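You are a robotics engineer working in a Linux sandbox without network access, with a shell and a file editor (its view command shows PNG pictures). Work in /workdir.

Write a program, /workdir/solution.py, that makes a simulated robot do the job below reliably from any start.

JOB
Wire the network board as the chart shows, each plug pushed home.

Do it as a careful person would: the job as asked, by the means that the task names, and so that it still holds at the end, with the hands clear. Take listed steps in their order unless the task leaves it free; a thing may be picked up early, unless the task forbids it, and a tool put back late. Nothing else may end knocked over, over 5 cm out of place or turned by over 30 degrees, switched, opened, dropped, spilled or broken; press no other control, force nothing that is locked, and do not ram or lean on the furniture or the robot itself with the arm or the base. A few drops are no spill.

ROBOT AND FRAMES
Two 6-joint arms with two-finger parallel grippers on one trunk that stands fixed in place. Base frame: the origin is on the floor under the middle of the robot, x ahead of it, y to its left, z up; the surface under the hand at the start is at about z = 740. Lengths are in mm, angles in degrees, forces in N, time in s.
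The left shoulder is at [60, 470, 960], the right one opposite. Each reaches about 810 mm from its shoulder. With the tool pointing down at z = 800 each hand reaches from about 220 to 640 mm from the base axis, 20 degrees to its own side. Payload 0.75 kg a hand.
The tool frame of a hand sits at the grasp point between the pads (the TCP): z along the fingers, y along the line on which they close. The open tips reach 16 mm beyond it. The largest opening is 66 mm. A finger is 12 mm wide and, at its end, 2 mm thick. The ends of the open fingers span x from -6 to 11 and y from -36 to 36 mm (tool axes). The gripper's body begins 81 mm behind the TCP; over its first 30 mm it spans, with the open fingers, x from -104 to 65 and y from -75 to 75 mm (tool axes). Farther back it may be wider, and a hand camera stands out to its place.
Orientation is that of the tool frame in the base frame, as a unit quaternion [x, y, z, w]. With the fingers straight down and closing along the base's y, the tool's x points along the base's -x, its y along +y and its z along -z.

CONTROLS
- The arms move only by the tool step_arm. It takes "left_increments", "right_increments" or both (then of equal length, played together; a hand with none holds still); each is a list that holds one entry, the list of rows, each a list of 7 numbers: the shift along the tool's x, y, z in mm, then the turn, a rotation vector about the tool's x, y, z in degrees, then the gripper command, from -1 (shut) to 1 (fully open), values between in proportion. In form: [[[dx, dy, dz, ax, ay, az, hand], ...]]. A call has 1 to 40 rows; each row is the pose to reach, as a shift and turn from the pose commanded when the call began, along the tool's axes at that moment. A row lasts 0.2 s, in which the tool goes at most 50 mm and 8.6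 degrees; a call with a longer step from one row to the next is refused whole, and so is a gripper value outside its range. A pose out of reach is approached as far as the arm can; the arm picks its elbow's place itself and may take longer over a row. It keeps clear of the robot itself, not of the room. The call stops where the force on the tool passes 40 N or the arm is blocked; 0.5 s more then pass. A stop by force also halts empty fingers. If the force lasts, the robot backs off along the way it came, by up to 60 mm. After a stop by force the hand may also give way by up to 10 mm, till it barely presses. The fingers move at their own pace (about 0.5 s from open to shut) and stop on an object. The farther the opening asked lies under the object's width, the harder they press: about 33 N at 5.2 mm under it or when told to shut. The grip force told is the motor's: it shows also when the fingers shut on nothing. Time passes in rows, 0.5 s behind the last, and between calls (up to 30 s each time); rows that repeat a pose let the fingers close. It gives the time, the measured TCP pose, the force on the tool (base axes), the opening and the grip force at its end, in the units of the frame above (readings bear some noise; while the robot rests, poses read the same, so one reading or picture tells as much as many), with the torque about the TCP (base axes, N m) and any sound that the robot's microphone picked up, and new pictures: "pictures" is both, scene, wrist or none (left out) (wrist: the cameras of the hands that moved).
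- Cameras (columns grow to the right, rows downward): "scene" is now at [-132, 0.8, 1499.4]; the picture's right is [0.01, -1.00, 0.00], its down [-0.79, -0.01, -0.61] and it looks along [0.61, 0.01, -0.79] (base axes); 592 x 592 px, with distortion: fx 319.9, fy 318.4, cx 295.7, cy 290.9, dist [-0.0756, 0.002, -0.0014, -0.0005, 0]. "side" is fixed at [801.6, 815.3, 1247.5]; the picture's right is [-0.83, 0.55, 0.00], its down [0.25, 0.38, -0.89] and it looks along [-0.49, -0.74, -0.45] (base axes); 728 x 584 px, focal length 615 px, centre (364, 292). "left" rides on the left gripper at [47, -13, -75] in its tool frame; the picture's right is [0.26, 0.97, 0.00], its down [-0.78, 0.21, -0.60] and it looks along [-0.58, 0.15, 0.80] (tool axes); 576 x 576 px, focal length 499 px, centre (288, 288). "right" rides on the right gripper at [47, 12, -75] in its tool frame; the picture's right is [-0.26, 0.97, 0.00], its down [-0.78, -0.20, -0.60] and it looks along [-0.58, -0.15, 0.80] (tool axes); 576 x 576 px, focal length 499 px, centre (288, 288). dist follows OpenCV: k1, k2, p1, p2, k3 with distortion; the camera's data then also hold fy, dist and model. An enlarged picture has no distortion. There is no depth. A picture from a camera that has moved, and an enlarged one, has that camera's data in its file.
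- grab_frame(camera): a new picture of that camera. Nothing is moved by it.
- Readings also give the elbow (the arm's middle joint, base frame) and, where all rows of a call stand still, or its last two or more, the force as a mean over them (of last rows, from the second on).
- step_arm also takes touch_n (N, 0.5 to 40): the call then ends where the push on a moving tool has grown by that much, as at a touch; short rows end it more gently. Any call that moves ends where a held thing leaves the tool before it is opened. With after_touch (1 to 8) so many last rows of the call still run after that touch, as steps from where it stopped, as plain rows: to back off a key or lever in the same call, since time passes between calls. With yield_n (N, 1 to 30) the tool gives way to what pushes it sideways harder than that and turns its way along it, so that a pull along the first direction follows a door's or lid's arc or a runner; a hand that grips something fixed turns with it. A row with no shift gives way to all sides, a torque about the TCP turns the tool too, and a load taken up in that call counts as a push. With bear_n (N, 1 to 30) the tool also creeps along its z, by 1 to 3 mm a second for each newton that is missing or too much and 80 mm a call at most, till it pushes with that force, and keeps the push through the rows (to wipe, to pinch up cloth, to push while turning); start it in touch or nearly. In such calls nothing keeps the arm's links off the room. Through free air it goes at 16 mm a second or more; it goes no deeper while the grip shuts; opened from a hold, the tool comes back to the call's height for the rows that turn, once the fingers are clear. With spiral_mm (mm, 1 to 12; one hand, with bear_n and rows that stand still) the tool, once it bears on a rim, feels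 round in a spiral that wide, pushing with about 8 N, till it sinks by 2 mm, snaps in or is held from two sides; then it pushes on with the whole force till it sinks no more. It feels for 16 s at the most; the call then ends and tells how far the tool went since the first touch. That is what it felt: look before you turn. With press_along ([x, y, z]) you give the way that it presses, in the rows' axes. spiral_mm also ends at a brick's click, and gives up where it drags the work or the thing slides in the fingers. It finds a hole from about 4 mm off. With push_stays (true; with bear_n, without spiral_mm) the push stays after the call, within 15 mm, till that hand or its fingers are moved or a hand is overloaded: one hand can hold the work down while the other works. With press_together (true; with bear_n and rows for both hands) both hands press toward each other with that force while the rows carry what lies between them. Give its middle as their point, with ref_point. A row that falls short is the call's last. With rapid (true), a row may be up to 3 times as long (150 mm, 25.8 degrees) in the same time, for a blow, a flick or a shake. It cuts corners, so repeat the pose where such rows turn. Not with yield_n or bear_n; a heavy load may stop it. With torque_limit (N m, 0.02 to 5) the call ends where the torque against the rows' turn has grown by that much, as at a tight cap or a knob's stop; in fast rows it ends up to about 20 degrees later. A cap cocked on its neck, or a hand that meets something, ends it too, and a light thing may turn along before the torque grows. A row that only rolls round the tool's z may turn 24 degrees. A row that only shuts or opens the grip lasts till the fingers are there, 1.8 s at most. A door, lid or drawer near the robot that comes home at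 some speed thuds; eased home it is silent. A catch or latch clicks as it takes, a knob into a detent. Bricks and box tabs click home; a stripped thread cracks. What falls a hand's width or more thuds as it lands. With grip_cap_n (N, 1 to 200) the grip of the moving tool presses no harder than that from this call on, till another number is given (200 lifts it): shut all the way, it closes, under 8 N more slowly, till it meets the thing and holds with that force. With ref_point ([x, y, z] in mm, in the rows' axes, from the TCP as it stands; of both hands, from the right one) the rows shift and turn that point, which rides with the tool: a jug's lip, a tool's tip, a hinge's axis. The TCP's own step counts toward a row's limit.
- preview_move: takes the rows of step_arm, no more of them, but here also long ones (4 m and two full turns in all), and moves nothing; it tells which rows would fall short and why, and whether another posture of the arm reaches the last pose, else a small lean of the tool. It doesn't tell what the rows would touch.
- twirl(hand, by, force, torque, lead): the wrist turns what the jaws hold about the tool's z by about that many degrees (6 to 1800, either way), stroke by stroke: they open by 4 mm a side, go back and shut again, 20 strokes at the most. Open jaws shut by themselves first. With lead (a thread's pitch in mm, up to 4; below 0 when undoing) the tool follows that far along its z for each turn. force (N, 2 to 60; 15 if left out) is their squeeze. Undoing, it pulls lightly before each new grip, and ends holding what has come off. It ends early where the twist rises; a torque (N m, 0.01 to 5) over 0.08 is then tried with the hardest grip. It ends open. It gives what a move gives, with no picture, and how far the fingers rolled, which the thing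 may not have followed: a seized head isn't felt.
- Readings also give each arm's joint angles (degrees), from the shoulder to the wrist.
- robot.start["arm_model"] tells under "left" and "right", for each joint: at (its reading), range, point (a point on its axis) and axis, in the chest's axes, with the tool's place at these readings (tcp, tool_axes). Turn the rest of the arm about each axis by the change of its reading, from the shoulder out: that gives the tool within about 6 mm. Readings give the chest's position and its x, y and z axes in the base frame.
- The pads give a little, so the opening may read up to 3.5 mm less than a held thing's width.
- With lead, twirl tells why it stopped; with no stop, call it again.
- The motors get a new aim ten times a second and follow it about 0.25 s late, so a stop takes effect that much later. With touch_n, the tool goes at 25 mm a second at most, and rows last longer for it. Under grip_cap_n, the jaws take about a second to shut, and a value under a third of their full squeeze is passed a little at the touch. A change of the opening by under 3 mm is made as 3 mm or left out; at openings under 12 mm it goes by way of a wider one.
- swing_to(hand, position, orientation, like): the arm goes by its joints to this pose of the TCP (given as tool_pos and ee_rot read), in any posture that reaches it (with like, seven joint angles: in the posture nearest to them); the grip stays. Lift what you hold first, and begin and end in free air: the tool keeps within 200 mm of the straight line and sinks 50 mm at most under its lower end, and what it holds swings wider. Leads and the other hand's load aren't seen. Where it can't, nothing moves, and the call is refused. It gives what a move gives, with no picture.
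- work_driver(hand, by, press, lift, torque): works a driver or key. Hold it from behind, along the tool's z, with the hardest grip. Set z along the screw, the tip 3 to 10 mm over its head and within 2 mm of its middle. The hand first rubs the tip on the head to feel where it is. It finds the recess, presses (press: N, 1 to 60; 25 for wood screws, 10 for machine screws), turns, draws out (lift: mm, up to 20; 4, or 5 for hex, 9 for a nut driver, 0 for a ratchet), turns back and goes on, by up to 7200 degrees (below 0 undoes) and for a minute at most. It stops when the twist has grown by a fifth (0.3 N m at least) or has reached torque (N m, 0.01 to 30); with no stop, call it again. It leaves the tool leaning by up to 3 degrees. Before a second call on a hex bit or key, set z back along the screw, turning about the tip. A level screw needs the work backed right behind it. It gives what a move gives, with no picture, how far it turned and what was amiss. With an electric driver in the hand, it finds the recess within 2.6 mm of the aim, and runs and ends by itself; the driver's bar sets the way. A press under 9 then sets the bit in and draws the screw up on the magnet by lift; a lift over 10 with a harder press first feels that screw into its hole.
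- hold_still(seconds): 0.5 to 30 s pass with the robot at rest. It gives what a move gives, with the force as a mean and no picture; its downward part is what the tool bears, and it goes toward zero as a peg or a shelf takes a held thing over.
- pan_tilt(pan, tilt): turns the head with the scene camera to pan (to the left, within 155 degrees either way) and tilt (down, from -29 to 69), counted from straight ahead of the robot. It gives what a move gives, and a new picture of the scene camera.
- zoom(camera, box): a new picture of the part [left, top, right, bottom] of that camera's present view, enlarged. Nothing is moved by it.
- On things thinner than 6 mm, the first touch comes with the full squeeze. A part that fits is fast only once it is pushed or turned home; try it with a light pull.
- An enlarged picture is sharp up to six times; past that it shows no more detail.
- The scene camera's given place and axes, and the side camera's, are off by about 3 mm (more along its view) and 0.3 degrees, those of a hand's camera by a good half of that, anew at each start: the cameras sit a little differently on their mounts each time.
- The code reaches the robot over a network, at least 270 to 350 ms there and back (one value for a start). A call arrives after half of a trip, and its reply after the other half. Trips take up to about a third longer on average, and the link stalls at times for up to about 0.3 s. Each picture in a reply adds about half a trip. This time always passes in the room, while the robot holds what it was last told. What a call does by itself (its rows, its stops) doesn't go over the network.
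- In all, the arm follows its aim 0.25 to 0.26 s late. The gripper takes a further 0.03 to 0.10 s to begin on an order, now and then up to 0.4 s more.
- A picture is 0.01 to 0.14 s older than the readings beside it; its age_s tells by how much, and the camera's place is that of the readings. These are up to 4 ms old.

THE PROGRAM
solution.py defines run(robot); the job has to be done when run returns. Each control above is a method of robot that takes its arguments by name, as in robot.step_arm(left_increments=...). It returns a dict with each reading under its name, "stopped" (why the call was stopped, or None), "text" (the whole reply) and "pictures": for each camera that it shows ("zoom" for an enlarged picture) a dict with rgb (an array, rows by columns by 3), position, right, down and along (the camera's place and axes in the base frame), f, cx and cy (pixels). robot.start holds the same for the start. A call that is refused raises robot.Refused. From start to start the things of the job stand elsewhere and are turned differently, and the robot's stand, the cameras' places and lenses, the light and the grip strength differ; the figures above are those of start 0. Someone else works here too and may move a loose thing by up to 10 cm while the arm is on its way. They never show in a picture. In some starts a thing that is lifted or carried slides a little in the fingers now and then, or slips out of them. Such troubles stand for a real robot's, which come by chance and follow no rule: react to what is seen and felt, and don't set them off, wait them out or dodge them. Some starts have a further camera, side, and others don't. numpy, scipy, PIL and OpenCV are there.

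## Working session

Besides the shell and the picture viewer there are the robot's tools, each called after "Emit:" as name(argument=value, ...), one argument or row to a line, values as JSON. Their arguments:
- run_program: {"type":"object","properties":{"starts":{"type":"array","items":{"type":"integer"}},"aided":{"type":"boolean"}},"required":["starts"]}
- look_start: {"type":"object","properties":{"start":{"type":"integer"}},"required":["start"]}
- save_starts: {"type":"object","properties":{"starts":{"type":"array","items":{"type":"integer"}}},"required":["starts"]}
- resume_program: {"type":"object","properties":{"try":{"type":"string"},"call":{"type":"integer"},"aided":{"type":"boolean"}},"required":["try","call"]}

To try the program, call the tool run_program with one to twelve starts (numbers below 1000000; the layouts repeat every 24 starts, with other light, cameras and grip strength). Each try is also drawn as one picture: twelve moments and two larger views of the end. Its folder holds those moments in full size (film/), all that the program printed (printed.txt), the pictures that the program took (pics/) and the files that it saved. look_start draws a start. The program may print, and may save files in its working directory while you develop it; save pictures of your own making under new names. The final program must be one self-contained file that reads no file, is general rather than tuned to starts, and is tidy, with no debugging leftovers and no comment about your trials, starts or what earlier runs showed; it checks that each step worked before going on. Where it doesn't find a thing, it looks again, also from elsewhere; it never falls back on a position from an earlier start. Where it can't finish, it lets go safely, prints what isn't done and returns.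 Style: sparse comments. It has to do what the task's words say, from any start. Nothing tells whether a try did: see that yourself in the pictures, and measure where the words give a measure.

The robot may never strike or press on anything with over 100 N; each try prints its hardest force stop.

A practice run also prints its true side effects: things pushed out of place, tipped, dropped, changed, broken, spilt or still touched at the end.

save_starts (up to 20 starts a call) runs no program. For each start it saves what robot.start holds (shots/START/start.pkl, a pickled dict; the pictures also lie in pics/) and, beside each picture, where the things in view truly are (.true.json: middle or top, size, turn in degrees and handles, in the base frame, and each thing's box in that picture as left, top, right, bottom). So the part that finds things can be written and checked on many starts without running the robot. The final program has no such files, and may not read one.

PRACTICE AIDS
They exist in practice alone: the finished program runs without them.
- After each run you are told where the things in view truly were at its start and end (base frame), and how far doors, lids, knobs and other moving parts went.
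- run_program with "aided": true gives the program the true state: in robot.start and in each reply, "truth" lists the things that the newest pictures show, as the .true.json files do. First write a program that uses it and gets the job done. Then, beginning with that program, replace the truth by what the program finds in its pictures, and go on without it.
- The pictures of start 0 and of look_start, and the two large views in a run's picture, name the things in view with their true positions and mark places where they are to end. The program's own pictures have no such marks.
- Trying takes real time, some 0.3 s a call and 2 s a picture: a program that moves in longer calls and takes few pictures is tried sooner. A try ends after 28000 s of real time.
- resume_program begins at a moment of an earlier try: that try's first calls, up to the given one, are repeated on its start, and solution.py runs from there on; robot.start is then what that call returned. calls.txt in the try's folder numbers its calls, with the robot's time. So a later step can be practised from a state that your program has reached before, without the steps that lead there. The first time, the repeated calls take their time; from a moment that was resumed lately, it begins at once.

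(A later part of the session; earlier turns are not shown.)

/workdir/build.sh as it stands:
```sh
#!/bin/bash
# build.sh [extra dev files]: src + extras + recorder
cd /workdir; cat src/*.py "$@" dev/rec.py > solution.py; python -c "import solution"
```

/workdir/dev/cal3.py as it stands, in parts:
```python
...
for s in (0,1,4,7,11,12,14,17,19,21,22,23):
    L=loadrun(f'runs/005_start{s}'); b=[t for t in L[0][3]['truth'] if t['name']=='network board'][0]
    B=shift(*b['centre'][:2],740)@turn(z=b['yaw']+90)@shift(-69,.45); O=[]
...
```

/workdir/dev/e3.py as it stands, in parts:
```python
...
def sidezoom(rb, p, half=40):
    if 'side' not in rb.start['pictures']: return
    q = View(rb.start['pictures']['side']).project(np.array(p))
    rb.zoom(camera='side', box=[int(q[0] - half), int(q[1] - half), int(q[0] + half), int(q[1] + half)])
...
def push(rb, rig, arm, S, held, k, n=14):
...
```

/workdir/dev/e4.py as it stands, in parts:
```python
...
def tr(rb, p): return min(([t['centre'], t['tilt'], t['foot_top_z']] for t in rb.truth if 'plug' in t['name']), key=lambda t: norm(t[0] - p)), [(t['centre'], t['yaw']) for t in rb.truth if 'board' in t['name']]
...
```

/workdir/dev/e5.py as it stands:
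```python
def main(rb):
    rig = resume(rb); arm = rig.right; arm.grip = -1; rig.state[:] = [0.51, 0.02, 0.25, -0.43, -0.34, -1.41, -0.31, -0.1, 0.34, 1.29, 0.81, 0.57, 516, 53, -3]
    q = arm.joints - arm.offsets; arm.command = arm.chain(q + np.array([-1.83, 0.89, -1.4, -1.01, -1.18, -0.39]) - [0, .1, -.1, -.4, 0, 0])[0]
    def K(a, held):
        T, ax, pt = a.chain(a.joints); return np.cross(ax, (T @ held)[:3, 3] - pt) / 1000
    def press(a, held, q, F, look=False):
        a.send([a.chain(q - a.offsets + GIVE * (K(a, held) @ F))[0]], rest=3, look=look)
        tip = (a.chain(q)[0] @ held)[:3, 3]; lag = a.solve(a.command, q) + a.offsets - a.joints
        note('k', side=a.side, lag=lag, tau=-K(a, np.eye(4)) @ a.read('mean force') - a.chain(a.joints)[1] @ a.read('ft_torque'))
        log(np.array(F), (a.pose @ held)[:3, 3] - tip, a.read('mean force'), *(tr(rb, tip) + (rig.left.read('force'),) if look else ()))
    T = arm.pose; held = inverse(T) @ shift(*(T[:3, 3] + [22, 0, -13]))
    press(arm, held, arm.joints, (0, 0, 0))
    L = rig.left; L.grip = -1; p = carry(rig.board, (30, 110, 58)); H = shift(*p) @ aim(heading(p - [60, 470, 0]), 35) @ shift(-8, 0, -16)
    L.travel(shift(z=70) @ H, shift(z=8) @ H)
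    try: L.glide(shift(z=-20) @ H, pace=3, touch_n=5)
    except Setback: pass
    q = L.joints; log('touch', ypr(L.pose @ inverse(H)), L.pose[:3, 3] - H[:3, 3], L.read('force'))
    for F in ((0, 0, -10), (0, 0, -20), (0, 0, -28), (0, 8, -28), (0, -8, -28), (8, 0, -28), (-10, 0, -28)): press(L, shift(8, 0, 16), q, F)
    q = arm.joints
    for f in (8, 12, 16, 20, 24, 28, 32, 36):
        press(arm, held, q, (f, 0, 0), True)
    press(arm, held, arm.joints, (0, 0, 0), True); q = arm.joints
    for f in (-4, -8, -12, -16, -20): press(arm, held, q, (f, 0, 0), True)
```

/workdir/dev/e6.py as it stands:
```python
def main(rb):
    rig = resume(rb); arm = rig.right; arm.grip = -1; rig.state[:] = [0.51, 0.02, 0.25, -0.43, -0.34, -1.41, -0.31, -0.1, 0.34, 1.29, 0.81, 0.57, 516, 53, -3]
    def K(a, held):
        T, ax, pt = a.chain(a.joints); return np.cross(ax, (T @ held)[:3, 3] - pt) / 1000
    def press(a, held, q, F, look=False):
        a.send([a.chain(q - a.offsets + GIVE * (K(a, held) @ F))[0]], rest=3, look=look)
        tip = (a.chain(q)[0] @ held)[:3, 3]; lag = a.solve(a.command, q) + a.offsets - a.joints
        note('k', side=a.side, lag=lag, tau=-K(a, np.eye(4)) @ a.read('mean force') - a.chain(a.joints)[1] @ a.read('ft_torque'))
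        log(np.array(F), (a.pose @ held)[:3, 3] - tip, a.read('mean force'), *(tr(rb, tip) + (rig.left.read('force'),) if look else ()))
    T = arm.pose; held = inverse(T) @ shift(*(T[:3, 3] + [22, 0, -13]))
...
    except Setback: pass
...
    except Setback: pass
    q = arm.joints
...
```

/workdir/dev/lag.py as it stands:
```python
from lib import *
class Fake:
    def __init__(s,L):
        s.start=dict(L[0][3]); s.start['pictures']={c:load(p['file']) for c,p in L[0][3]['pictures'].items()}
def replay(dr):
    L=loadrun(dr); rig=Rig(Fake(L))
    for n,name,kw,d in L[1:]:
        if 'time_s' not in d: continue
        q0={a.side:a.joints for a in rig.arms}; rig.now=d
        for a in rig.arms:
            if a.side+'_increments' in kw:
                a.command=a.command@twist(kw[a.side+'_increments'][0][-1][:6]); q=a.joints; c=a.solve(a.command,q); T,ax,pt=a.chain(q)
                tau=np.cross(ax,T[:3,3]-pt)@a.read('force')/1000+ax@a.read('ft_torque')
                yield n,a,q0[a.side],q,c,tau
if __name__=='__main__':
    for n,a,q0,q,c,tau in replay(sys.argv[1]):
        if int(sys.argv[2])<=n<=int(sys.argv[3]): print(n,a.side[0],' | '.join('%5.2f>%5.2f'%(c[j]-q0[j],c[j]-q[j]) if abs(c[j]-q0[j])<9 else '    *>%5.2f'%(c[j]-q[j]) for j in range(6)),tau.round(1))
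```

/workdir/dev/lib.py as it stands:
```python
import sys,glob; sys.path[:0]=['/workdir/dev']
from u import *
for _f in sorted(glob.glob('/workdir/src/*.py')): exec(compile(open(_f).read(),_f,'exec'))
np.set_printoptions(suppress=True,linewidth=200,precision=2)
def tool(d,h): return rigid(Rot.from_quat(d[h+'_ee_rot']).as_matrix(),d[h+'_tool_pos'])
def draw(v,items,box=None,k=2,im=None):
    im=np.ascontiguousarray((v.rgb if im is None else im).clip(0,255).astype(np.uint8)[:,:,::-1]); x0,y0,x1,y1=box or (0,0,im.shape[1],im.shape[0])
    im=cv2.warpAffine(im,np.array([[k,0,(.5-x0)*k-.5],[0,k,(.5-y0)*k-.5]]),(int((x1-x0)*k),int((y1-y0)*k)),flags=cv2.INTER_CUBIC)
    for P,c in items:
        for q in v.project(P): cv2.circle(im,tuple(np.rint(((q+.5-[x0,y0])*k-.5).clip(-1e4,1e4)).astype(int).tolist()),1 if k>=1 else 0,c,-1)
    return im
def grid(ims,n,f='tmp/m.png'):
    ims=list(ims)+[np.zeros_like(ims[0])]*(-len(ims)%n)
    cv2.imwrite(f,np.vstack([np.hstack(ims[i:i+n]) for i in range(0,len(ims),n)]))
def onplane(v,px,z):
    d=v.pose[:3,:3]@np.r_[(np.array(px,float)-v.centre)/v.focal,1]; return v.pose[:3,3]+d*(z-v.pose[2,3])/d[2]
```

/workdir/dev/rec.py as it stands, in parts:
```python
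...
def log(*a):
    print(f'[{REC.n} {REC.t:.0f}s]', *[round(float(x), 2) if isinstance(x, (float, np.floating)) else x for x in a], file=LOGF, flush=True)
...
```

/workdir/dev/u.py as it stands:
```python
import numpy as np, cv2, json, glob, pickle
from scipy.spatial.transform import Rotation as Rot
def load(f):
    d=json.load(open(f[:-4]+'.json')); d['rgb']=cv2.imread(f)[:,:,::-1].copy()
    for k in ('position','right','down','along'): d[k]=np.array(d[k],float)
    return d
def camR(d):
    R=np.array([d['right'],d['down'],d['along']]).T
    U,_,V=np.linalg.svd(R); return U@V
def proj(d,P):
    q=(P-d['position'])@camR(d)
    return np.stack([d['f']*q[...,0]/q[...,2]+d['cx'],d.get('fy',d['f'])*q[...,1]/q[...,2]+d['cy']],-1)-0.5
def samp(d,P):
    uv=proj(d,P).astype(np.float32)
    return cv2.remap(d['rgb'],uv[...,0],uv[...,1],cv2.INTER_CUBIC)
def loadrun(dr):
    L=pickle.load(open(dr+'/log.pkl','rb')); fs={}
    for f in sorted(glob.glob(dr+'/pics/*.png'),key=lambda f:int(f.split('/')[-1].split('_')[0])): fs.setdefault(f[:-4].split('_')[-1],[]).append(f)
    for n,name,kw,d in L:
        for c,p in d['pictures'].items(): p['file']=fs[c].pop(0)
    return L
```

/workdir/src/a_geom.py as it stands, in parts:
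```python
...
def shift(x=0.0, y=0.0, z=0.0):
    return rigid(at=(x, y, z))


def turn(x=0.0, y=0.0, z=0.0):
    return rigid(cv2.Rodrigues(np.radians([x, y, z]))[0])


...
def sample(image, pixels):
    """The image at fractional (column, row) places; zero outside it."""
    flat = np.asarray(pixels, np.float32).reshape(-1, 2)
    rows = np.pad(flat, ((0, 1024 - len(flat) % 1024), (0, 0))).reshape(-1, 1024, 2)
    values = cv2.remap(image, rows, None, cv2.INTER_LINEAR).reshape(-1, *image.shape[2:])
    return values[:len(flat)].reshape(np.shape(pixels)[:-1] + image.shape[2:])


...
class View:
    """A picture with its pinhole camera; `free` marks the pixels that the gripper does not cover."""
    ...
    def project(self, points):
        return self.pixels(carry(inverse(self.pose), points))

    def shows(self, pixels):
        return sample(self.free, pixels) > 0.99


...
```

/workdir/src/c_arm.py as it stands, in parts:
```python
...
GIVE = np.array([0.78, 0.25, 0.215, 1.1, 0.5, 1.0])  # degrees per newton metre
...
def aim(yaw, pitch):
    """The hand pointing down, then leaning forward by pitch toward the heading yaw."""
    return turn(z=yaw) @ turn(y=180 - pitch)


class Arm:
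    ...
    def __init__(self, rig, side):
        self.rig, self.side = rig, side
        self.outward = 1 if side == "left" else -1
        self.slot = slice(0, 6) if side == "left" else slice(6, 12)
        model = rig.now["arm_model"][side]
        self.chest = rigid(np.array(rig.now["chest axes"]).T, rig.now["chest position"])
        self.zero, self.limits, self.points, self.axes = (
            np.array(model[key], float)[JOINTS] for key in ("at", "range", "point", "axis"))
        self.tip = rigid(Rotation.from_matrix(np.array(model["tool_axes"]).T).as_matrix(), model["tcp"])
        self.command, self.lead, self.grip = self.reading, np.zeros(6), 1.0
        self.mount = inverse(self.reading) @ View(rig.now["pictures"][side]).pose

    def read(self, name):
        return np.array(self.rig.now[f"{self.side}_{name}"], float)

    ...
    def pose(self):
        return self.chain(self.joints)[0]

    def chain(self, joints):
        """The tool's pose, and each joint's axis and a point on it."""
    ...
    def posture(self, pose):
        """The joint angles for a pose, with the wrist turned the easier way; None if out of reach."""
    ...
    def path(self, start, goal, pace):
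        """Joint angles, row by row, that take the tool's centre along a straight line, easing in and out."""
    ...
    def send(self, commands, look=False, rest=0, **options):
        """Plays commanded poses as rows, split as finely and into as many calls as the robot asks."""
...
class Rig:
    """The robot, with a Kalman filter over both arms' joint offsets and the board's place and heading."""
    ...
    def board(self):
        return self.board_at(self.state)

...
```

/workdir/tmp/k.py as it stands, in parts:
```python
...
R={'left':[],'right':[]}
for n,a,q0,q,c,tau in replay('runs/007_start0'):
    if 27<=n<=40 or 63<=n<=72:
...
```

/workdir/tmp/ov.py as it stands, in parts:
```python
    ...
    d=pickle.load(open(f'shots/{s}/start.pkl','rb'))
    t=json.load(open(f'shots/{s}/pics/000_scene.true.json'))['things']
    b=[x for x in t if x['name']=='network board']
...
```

```bash
cd /workdir && sed 's/  */ /g; s/\.0\([],)]\)/\1/g' runs/011_start0/log.txt; python - <<'E'
import pickle,numpy as np
np.set_printoptions(suppress=True,linewidth=200,precision=2)
for n,t,k in pickle.load(open('/workdir/runs/011_start0/notes.pkl','rb')): print(n,k['side'][0],k['lag'],k['tau'])
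E
```

```text
[3 179s] [0 0 0] [-0.37 -0.03 0.02] [-6.55 -8.36 1.7 ]
[5 187s] >> stopped in row 6 (left hand): the force on the tool changed by as much as was asked; the commanded pose now lies on the row's line, as far along as the tool got
[5 187s] touch [-14.39 12.52 4.38 -0.31 0.69 0.58] [-3.75 1.1 -0.66] [ 2.7 -1.6 1.1]
[6 188s] [ 0 0 -10] [ 0.15 0.06 -0.09] [ 2.77 -1.96 8.73]
[7 190s] [ 0 0 -20] [ 0.11 0.21 -0.09] [ 5.19 -3.2 15.96]
[8 192s] [ 0 0 -28] [ 0.17 0.31 -0.08] [ 7.7 -4.53 21.31]
[9 193s] [ 0 8 -28] [ 0.15 0.34 -0.08] [ 2.42 -7.98 22.54]
[10 195s] [ 0 -8 -28] [ 0.21 0.33 -0.28] [ 3.96 3.97 25.62]
[11 197s] [ 8 0 -28] [ 0.25 0.23 -0.18] [-4.23 -1.56 23.55]
[12 198s] [-10 0 -28] [ 0.14 0.43 -0.19] [12.96 -4.01 26.41]
[13 200s] [8 0 0] [ 0.08 -0.33 0.3 ] [-5.57 -0.2 -0.68] [[494, -48, 774], 90, [766, 781]] [([587, 50, 815], -93)] [14.1 -4.1 25.9]
[14 202s] [12 0 0] [ 1.52 -0.56 0.63] [-9.55 0.33 0.18] [[495, -48, 774], 90, [767, 782]] [([587, 50, 815], -93)] [13.3 -4.3 25.7]
[15 204s] [16 0 0] [ 1.78 -0.64 0.79] [-14.91 -4.17 -1.53] [[495, -48, 774], 90, [767, 782]] [([587, 50, 815], -93)] [13.4 -3.9 25.3]
[16 206s] [20 0 0] [ 2.38 -0.8 0.88] [-15.14 -0.63 -2.92] [[496, -48, 774], 90, [767, 782]] [([587, 50, 815], -93)] [12.5 -3.6 25.3]
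[17 207s] [24 0 0] [ 2.92 -0.87 1.02] [-18.1 0.13 -3.37] [[497, -48, 774], 90, [767, 782]] [([587, 50, 815], -93)] [13.1 -3.6 24.6]
[18 209s] [28 0 0] [ 3.03 -1. 1.23] [-24.08 -2.7 -5.88] [[497, -48, 774], 90, [767, 782]] [([587, 50, 815], -93)] [12.7 -3.8 25.4]
[19 211s] >> stops so far: 1
[19 211s] >> stopped in row 3 (right hand): the arm was blocked; the commanded pose is now the measured one
[19 211s] Traceback (most recent call last):
 File "solution.py", line 716, in run
 try: _main(REC)
 ~~~~~^^^^^
 File "solution.py", line 681, in main
 press(arm, held, q, (f, 0, 0), True)
 ~~~~~^^^^^^^^^^^^^^^^^^^^^^^^^^^^^^^
 File "solution.py", line 667, in press
 a.send([a.chain(q - a.offsets + GIVE * (K(a, held) @ F))[0]], rest=3, look=look)
 ~~~~~~^^^^^^^^^^^^^^^^^^^^^^^^^^^^^^^^^^^^^^^^^^^^^^^^^^^^^^^^^^^^^^^^^^^^^^^^^^
 File "solution.py", line 467, in send
 raise Setback(f"the {self.side} arm was stopped: {reply['stopped']}")
<run_path>.Setback: the right arm was stopped: stopped in row 3 (right hand): the arm was blocked; the commanded pose is now the measured one

[19 211s] real 69.65 cpu 0.87
3 r [ 0.03 -0.01  0.12 -0.32 -0.19  0.54] [ 0.8  -0.8  -2.71 -0.27 -1.86 -0.02]
6 l [-0.02  1.3   0.69  0.33  0.91 -0.42] [-0.04  5.5   4.23 -0.04  1.54 -0.04]
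7 l [ 0.08  2.58  1.56 -0.41  1.43  0.08] [ 0.04  9.99  7.64 -0.03  2.75 -0.02]
8 l [-0.1   3.59  2.29  1.25  1.81 -1.42] [ 0.15 13.54 10.57  0.05  3.88  0.01]
9 l [-2.56  3.76  2.61  0.12  2.31 -0.88] [-3.15 14.32 10.54 -0.38  4.06 -0.04]
10 l [ 2.39  3.42  1.84  2.14  1.57 -1.66] [ 3.15 14.74  9.21  0.46  2.9   0.07]
11 l [-1.56  3.34  1.61 -0.25  1.4  -0.22] [-2.08 13.34  7.45 -0.23  2.4   0.  ]
12 l [ 2.05  3.91  2.96  0.31  2.72 -0.11] [ 2.08 17.37 14.12  0.19  5.46 -0.04]
13 r [-2.22 -0.24 -0.25 -0.92 -0.5   0.18] [-2.25 -1.   -1.3  -0.82 -0.34 -0.06]
14 r [-3.17 -0.34 -0.44 -1.36 -0.39  0.36] [-4.16 -1.03 -1.84 -1.19 -0.62  0.04]
15 r [-4.21 -0.46 -0.51 -2.03 -0.6   0.6 ] [-4.61 -3.18 -4.45 -1.82 -1.68  0.08]
16 r [-5.22 -0.54 -0.75 -2.58 -0.57  0.68] [-6.12 -3.65 -4.19 -2.18 -1.2   0.02]
17 r [-6.27 -0.58 -1.08 -2.92 -0.47  0.58] [-7.72 -4.17 -4.76 -2.58 -1.26  0.07]
18 r [-7.29 -0.72 -1.04 -3.8  -0.83  1.26] [-9.18 -6.63 -7.33 -3.4  -2.08  0.13]
```

```bash
cd /workdir
sed -i 's/\[0.65, 0.22, 0.25, 0.9, 0.47, 1.0\]/[0.78, 0.25, 0.215, 1.1, 0.5, 1.0]/' src/c_arm.py; tail -2 runs/011_start0/calls.txt; python - <<'E'
s=open('/workdir/dev/e5.py').read()
s=s.replace("    q = arm.joints - arm.offsets; arm.command = arm.chain(q + np.array([-1.83, 0.89, -1.4, -1.01, -1.18, -0.39]) - [0, .1, -.1, -.4, 0, 0])[0]\n","")
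s=s[:s.index("    press(arm, held, arm.joints, (0, 0, 0))\n")]+'''    u = rig.board[:3, 0]
    try: arm.send([], rest=15, bear_n=30, press_along=(T[:3, :3].T @ u).tolist(), look=True)
    except Setback: pass
    log('bear', (arm.pose @ held)[:3, 3] - (T @ held)[:3, 3], arm.read('mean force'), arm.read('force'), tr(rb, T[:3, 3]))
    try: arm.send([arm.command @ shift(-8.66, 0, 5)], touch_n=1)
    except Setback: pass
    q = arm.joints
    for f in range(-3, -25, -2):
        press(arm, held, q, f * u)
        if (arm.pose[:3, 3] - T[:3, 3]) @ u < -3.5: break
    press(arm, held, arm.joints, (0, 0, 0), True); sidezoom(rb, T[:3, 3] + [22, 0, -13])
'''
open('/workdir/dev/e6.py','w').write(s)
E
./build.sh dev/e3.py dev/e4.py dev/e6.py
```

```text
90 209.2 s step_arm
91 210.7 s step_arm
```

Emit:
resume_program(
  try="011_start0",
  call=91,
  aided=true,
)

```text
start 0: the program ran to its end; ended at 234 s after 15 calls; force stops 1, the hardest at 40 N; side effects: nb power1 b is still touched; picture: runs/012_start0/film.png
truly, at the start (base frame, mm): network board middle [573.0, 51.0, 815.0], turned -91.0 degrees; blue network lead middle [466.0, 281.0, 751.0]; network plug middle [435.0, 409.0, 747.0], turned 36.0 degrees; network plug middle [475.0, 414.0, 747.0], turned 30.0 degrees; yellow network lead middle [318.0, 265.0, 753.0]; network plug middle [348.0, 394.0, 747.0], turned 10.0 degrees; network plug middle [386.0, 380.0, 747.0], turned 1.0 degrees; green network lead middle [291.0, 258.0, 746.0]; network plug middle [242.0, 380.0, 748.0], turned 46.0 degrees; network plug middle [281.0, 391.0, 747.0], turned 49.0 degrees; black power lead middle [337.0, -278.0, 743.0]; power plug middle [323.0, -148.0, 745.0], turned 0.0 degrees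; power plug middle [363.0, -148.0, 745.0], turned 0.0 degrees; black power lead middle [227.0, -236.0, 742.0]; power plug middle [229.0, -105.0, 745.0], turned -7.0 degrees; power plug middle [269.0, -110.0, 745.0], turned -7.0 degrees
truly, at the end (base frame, mm): network board middle [598.0, 62.0, 815.0], turned -94.0 degrees; blue network lead middle [430.0, 276.0, 744.0]; network plug middle [511.0, 363.0, 749.0], turned -48.0 degrees; network plug middle [470.0, 407.0, 750.0], turned -12.0 degrees; yellow network lead middle [318.0, 265.0, 753.0]; network plug middle [348.0, 394.0, 747.0], turned 10.0 degrees; network plug middle [386.0, 380.0, 747.0], turned 1.0 degrees; green network lead middle [291.0, 258.0, 746.0]; network plug middle [242.0, 380.0, 748.0], turned 46.0 degrees; network plug middle [281.0, 391.0, 747.0], turned 49.0 degrees; black power lead middle [399.0, -168.0, 749.0]; power plug middle [299.0, -115.0, 746.0], turned 6.0 degrees; power plug middle [509.0, -36.0, 773.0], turned -86.0 degrees; black power lead middle [227.0, -236.0, 742.0]; power plug middle [229.0, -105.0, 745.0], turned -7.0 degrees; power plug middle [269.0, -110.0, 746.0], turned -7.0 degrees
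_main(REC)
         ~~~~~^^^^^
  File "solution.py", line 679, in main
    press(arm, held, q, f * u)
    ~~~~~^^^^^^^^^^^^^^^^^^^^^
  File "solution.py", line 666, in press
    a.send([a.chain(q - a.offsets + GIVE * (K(a, held) @ F))[0]], rest=3, look=look)
    ~~~~~~^^^^^^^^^^^^^^^^^^^^^^^^^^^^^^^^^^^^^^^^^^^^^^^^^^^^^^^^^^^^^^^^^^^^^^^^^^
  File "solution.py", line 467, in send
    raise Setback(f"the {self.side} arm was stopped: {reply['stopped']}")
<run_path>.Setback: the right arm was stopped: stopped in row 3 (right hand): the arm was blocked; the commanded pose is now the measured one
```

```bash
cd /workdir && sed 's/  */ /g; s/\.0\([],)]\)/\1/g' runs/012_start0/log.txt
```

```text
[3 215s] >> heard: snap
[3 215s] >> stops so far: 2, the hardest at 40 N
[3 215s] >> stopped in row 11 (right hand): the force on the tool passed its limit at 40 N (the readings are from after the stop); the commanded pose is now the measured one
[3 215s] bear [26.01 10.25 -5.95] [-19.87 -16.58 7.24] [6.6 8.9 1.4] ([[519, -38, 773], 94, [764, 782]], [([605, 61, 815], -93)])
[4 216s] >> stops so far: 2, the hardest at 40 N
[4 216s] >> stopped in row 1 (right hand): the force on the tool changed by as much as was asked; the commanded pose now lies on the row's line, as far along as the tool got
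[5 218s] >> stops so far: 2, the hardest at 40 N
[5 218s] [-3. 0.16 -0. ] [-0.12 0.1 -0.03] [7.77 4.75 0.28]
[6 220s] >> stops so far: 2, the hardest at 40 N
[6 220s] [-4.99 0.26 -0. ] [-0.26 0.11 -0.06] [ 6.74 0.14 -1.25]
[7 221s] >> stops so far: 2, the hardest at 40 N
[7 221s] [-6.99 0.37 -0. ] [-0.27 0.08 -0.06] [ 5.29 -3.8 -2.27]
[8 223s] >> stops so far: 2, the hardest at 40 N
[8 223s] [-8.99 0.47 -0. ] [-1.28 -0.05 -0.08] [ 6.8 -3.85 -1.21]
[9 224s] >> stops so far: 2, the hardest at 40 N
[9 224s] [-10.98 0.58 -0. ] [-1.28 0.08 -0.08] [13.54 2.07 0.29]
[10 226s] >> stops so far: 2, the hardest at 40 N
[10 226s] [-12.98 0.68 -0. ] [-1.62 0.09 -0.21] [ 9. -5.2 0.44]
[11 228s] >> stops so far: 2, the hardest at 40 N
[11 228s] [-14.98 0.79 -0. ] [-1.63 0.42 -0.34] [17.98 3.04 3. ]
[12 230s] >> stops so far: 2, the hardest at 40 N
[12 230s] [-16.98 0.89 -0. ] [-2.17 0.53 -0.37] [16.7 -0.8 2.98]
[13 231s] >> stops so far: 2, the hardest at 40 N
[13 231s] [-18.97 0.99 -0. ] [-5.02 1.49 -0.52] [13.38 -5.57 3.92]
[14 233s] >> stops so far: 2, the hardest at 40 N
[14 233s] [-20.97 1.1 -0. ] [-5.28 1.68 -0.58] [19.68 0.48 4.48]
[15 234s] >> stops so far: 3, the hardest at 40 N
[15 234s] >> stopped in row 3 (right hand): the arm was blocked; the commanded pose is now the measured one
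[15 234s] Traceback (most recent call last):
 File "solution.py", line 714, in run
 try: _main(REC)
 ~~~~~^^^^^
 File "solution.py", line 679, in main
 press(arm, held, q, f * u)
 ~~~~~^^^^^^^^^^^^^^^^^^^^^
 File "solution.py", line 666, in press
 a.send([a.chain(q - a.offsets + GIVE * (K(a, held) @ F))[0]], rest=3, look=look)
 ~~~~~~^^^^^^^^^^^^^^^^^^^^^^^^^^^^^^^^^^^^^^^^^^^^^^^^^^^^^^^^^^^^^^^^^^^^^^^^^^
 File "solution.py", line 467, in send
 raise Setback(f"the {self.side} arm was stopped: {reply['stopped']}")
<run_path>.Setback: the right arm was stopped: stopped in row 3 (right hand): the arm was blocked; the commanded pose is now the measured one

[15 234s] real 56.55 cpu 0.65
```

```bash
cd /workdir
python - <<'E'
import sys; sys.path[:0]=['/workdir/dev']
from lib import *
ims=[]
for s in (0,1,4,7,11,12,14,17,19,21,22,23):
    L=loadrun(f'runs/005_start{s}'); Z=[View(load(e[3]['pictures']['zoom']['file'])) for e in L if e[1]=='zoom'][:-1]
    X,Y=np.meshgrid(np.arange(640,150,-1.8),np.arange(540,-540,-1.8),indexing='ij'); P=np.stack([X,Y,X*0+746],-1); im=np.zeros(P.shape,np.float32)
    for v in Z:
        px=v.project(P); m=v.shows(px); im[m]=sample(v.rgb,px)[m]
    im=np.ascontiguousarray(im[:,:,::-1].astype(np.uint8)); cv2.putText(im,str(s),(290,260),0,.7,(0,0,255),2); ims.append(im)
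grid(ims,3)
E
```

```text
(no output)
```

View /workdir/tmp/m.png

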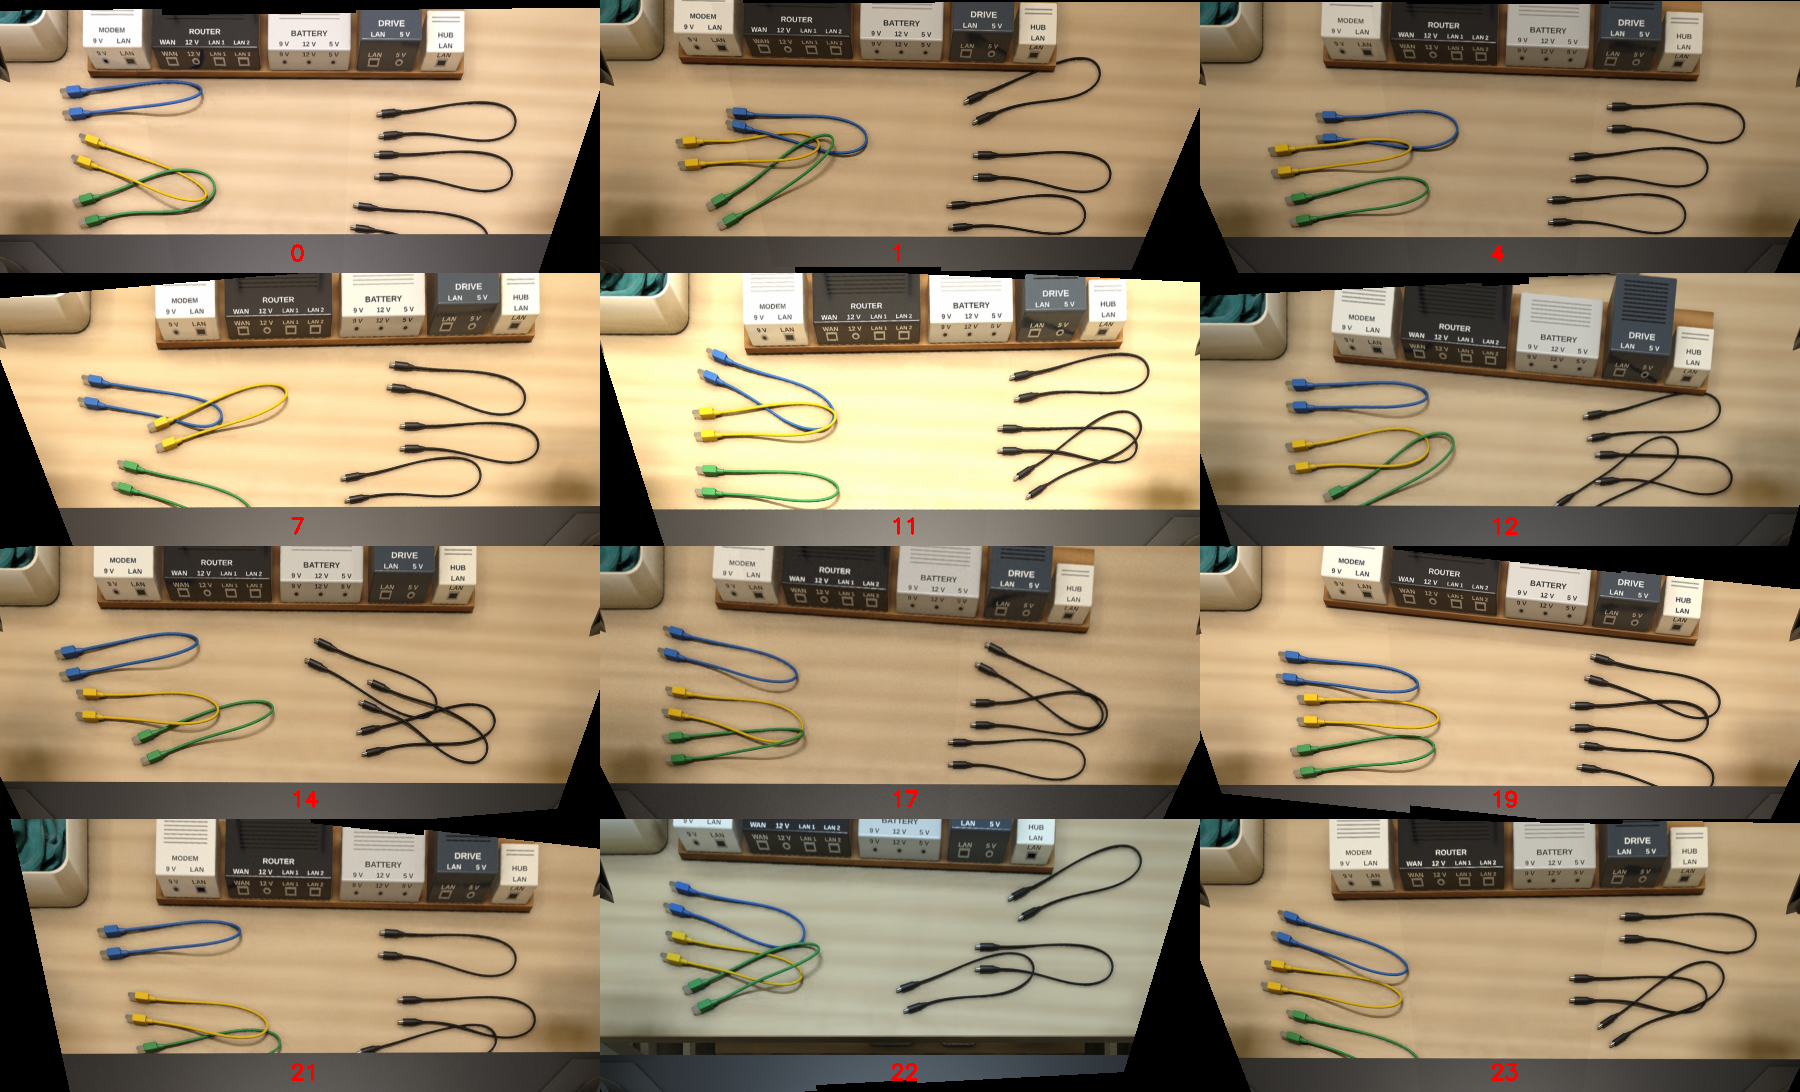

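View /workdir/shots/0/pics/000_side.png

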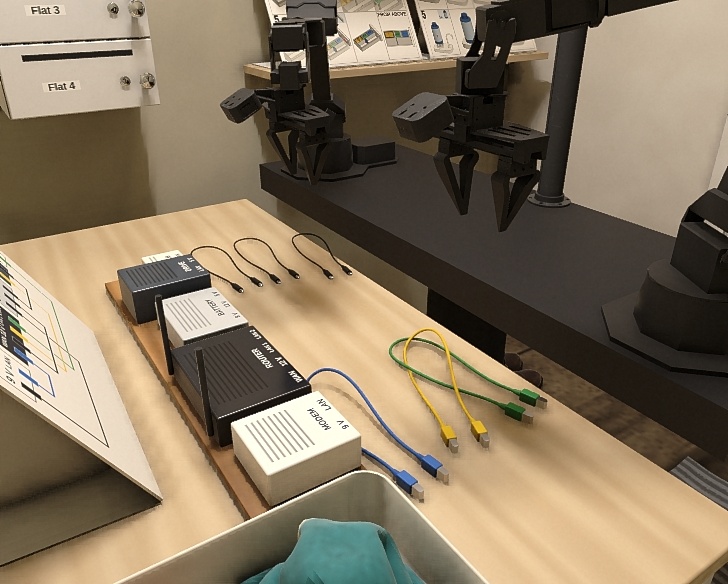

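```bash
cd /workdir
python - <<'E'
import sys; sys.path[:0]=['/workdir/dev']
from lag import *
v=View(load('shots/0/pics/000_side.png'))
for z in (820,830,840): print('plate top',z,onplane(v,(261,163),z),onplane(v,(728,402),z),'ray x',-132+352*(1499-z)/753)
for z in (780,790): print('plate bottom',z,onplane(v,(261,188),z))
for z in (820,840,860): print('basket',z,onplane(v,(385,473),z),onplane(v,(488,583),z))
print('table edge',onplane(v,(246,199),740),onplane(v,(727,505),740))
ims=[]
for s in range(24):
    d=load(f'shots/{s}/pics/000_scene.png'); b=[t for t in json.load(open(f'shots/{s}/pics/000_scene.true.json'))['things'] if 'board' in t['name']][0]
    X,Y=np.meshgrid(b['centre'][0]-69+np.arange(200,-400,-4.),np.arange(620,-560,-4.),indexing='ij'); q=(np.stack([X,Y,X*0+740],-1).reshape(-1,3)-d['position'])@camR(d)
    px=cv2.projectPoints(q,np.zeros(3),np.zeros(3),np.array([[d['f'],0,d['cx']],[0,d['fy'],d['cy']],[0,0,1]]),np.array(d['dist']))[0].reshape(*X.shape,2)
    im=np.ascontiguousarray(sample(d['rgb'],px)[:,:,::-1]); im[50,::3]=(0,0,255); cv2.putText(im,f"{s} {b['centre'][0]-69:.0f}",(110,145),0,.5,(0,0,255),1); ims.append(im)
grid(ims,6)
rig=Rig(Fake(loadrun('runs/007_start0')))
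for H,G in (rig.arms,rig.arms[::-1]):
  for h in (90,110):
    P=shift(340,0,890)@turn(z=-h*H.outward)
    print(H.side,h,H.posture(P@shift(-13)@aim(0,30)),*[G.posture(P@turn(x=r)@shift(18)@aim(180,90)) for r in(0,90,-90,180)])
E
```

```text
plate top 820 [ 153.02 -649.67  820.  ] [145.6  572.37 820.  ] ray x 185.40770252324035
plate top 830 [ 168.2 -615.4  830. ] [160.95 578.05 830.  ] ray x 180.73306772908364
plate top 840 [ 183.37 -581.13  840.  ] [176.29 583.73 840.  ] ray x 176.05843293492694
plate bottom 780 [ 192.83 -571.46  780.  ]
plate bottom 790 [ 205.86 -541.79  790.  ]
basket 820 [534.81 449.68 820.  ] [537.01 594.38 820.  ]
basket 840 [547.29 466.78 840.  ] [549.39 604.71 840.  ]
basket 860 [559.77 483.89 860.  ] [561.77 615.05 860.  ]
table edge [ 213.26 -625.51  740.  ] [204.09 624.91 740.  ]
left 90 [ 51.91  26.65  90.87  27.69  41.51 -55.69] [ 42.02  39.22 112.72 -51.52 -71.61  21.57] [ 42.02  39.23 112.77 -51.44 -71.67 -68.51] [ 42.01  39.25 112.7  -51.56 -71.68 111.57] [  42.02   39.26  112.72  -51.47  -71.72 -158.48]
left 110 [ 48.81  31.87  81.82  32.12  55.36 -77.29] [ 52.24  35.83 122.31 -19.04 -69.19   6.93] [ 52.26  35.84 122.29 -18.99 -69.22 -83.09] [ 52.22  35.85 122.27 -19.1  -69.23  96.97] [ 52.25  35.87 122.28 160.98  69.29   6.93]
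right 90 [ 51.92  26.64  90.86  27.68  41.52 -55.66] [ 42.02  39.25 112.72 -51.52 -71.62  21.53] [ 42.01  39.26 112.7  -51.56 -71.68 111.56] [ 42.02  39.26 112.73 -51.46 -71.66 -68.5 ] [  42.01   39.27  112.7   -51.49  -71.71 -158.47]
right 110 [ 48.82  31.87  81.8   32.12  55.37 -77.26] [ 52.25  35.86 122.28 -19.03 -69.19   6.92] [ 52.23  35.87 122.27 -19.1  -69.23  96.95] [ 52.24  35.88 122.27 -19.01 -69.23 -83.08] [ 52.23  35.88 122.26 160.96  69.28   6.93]
```

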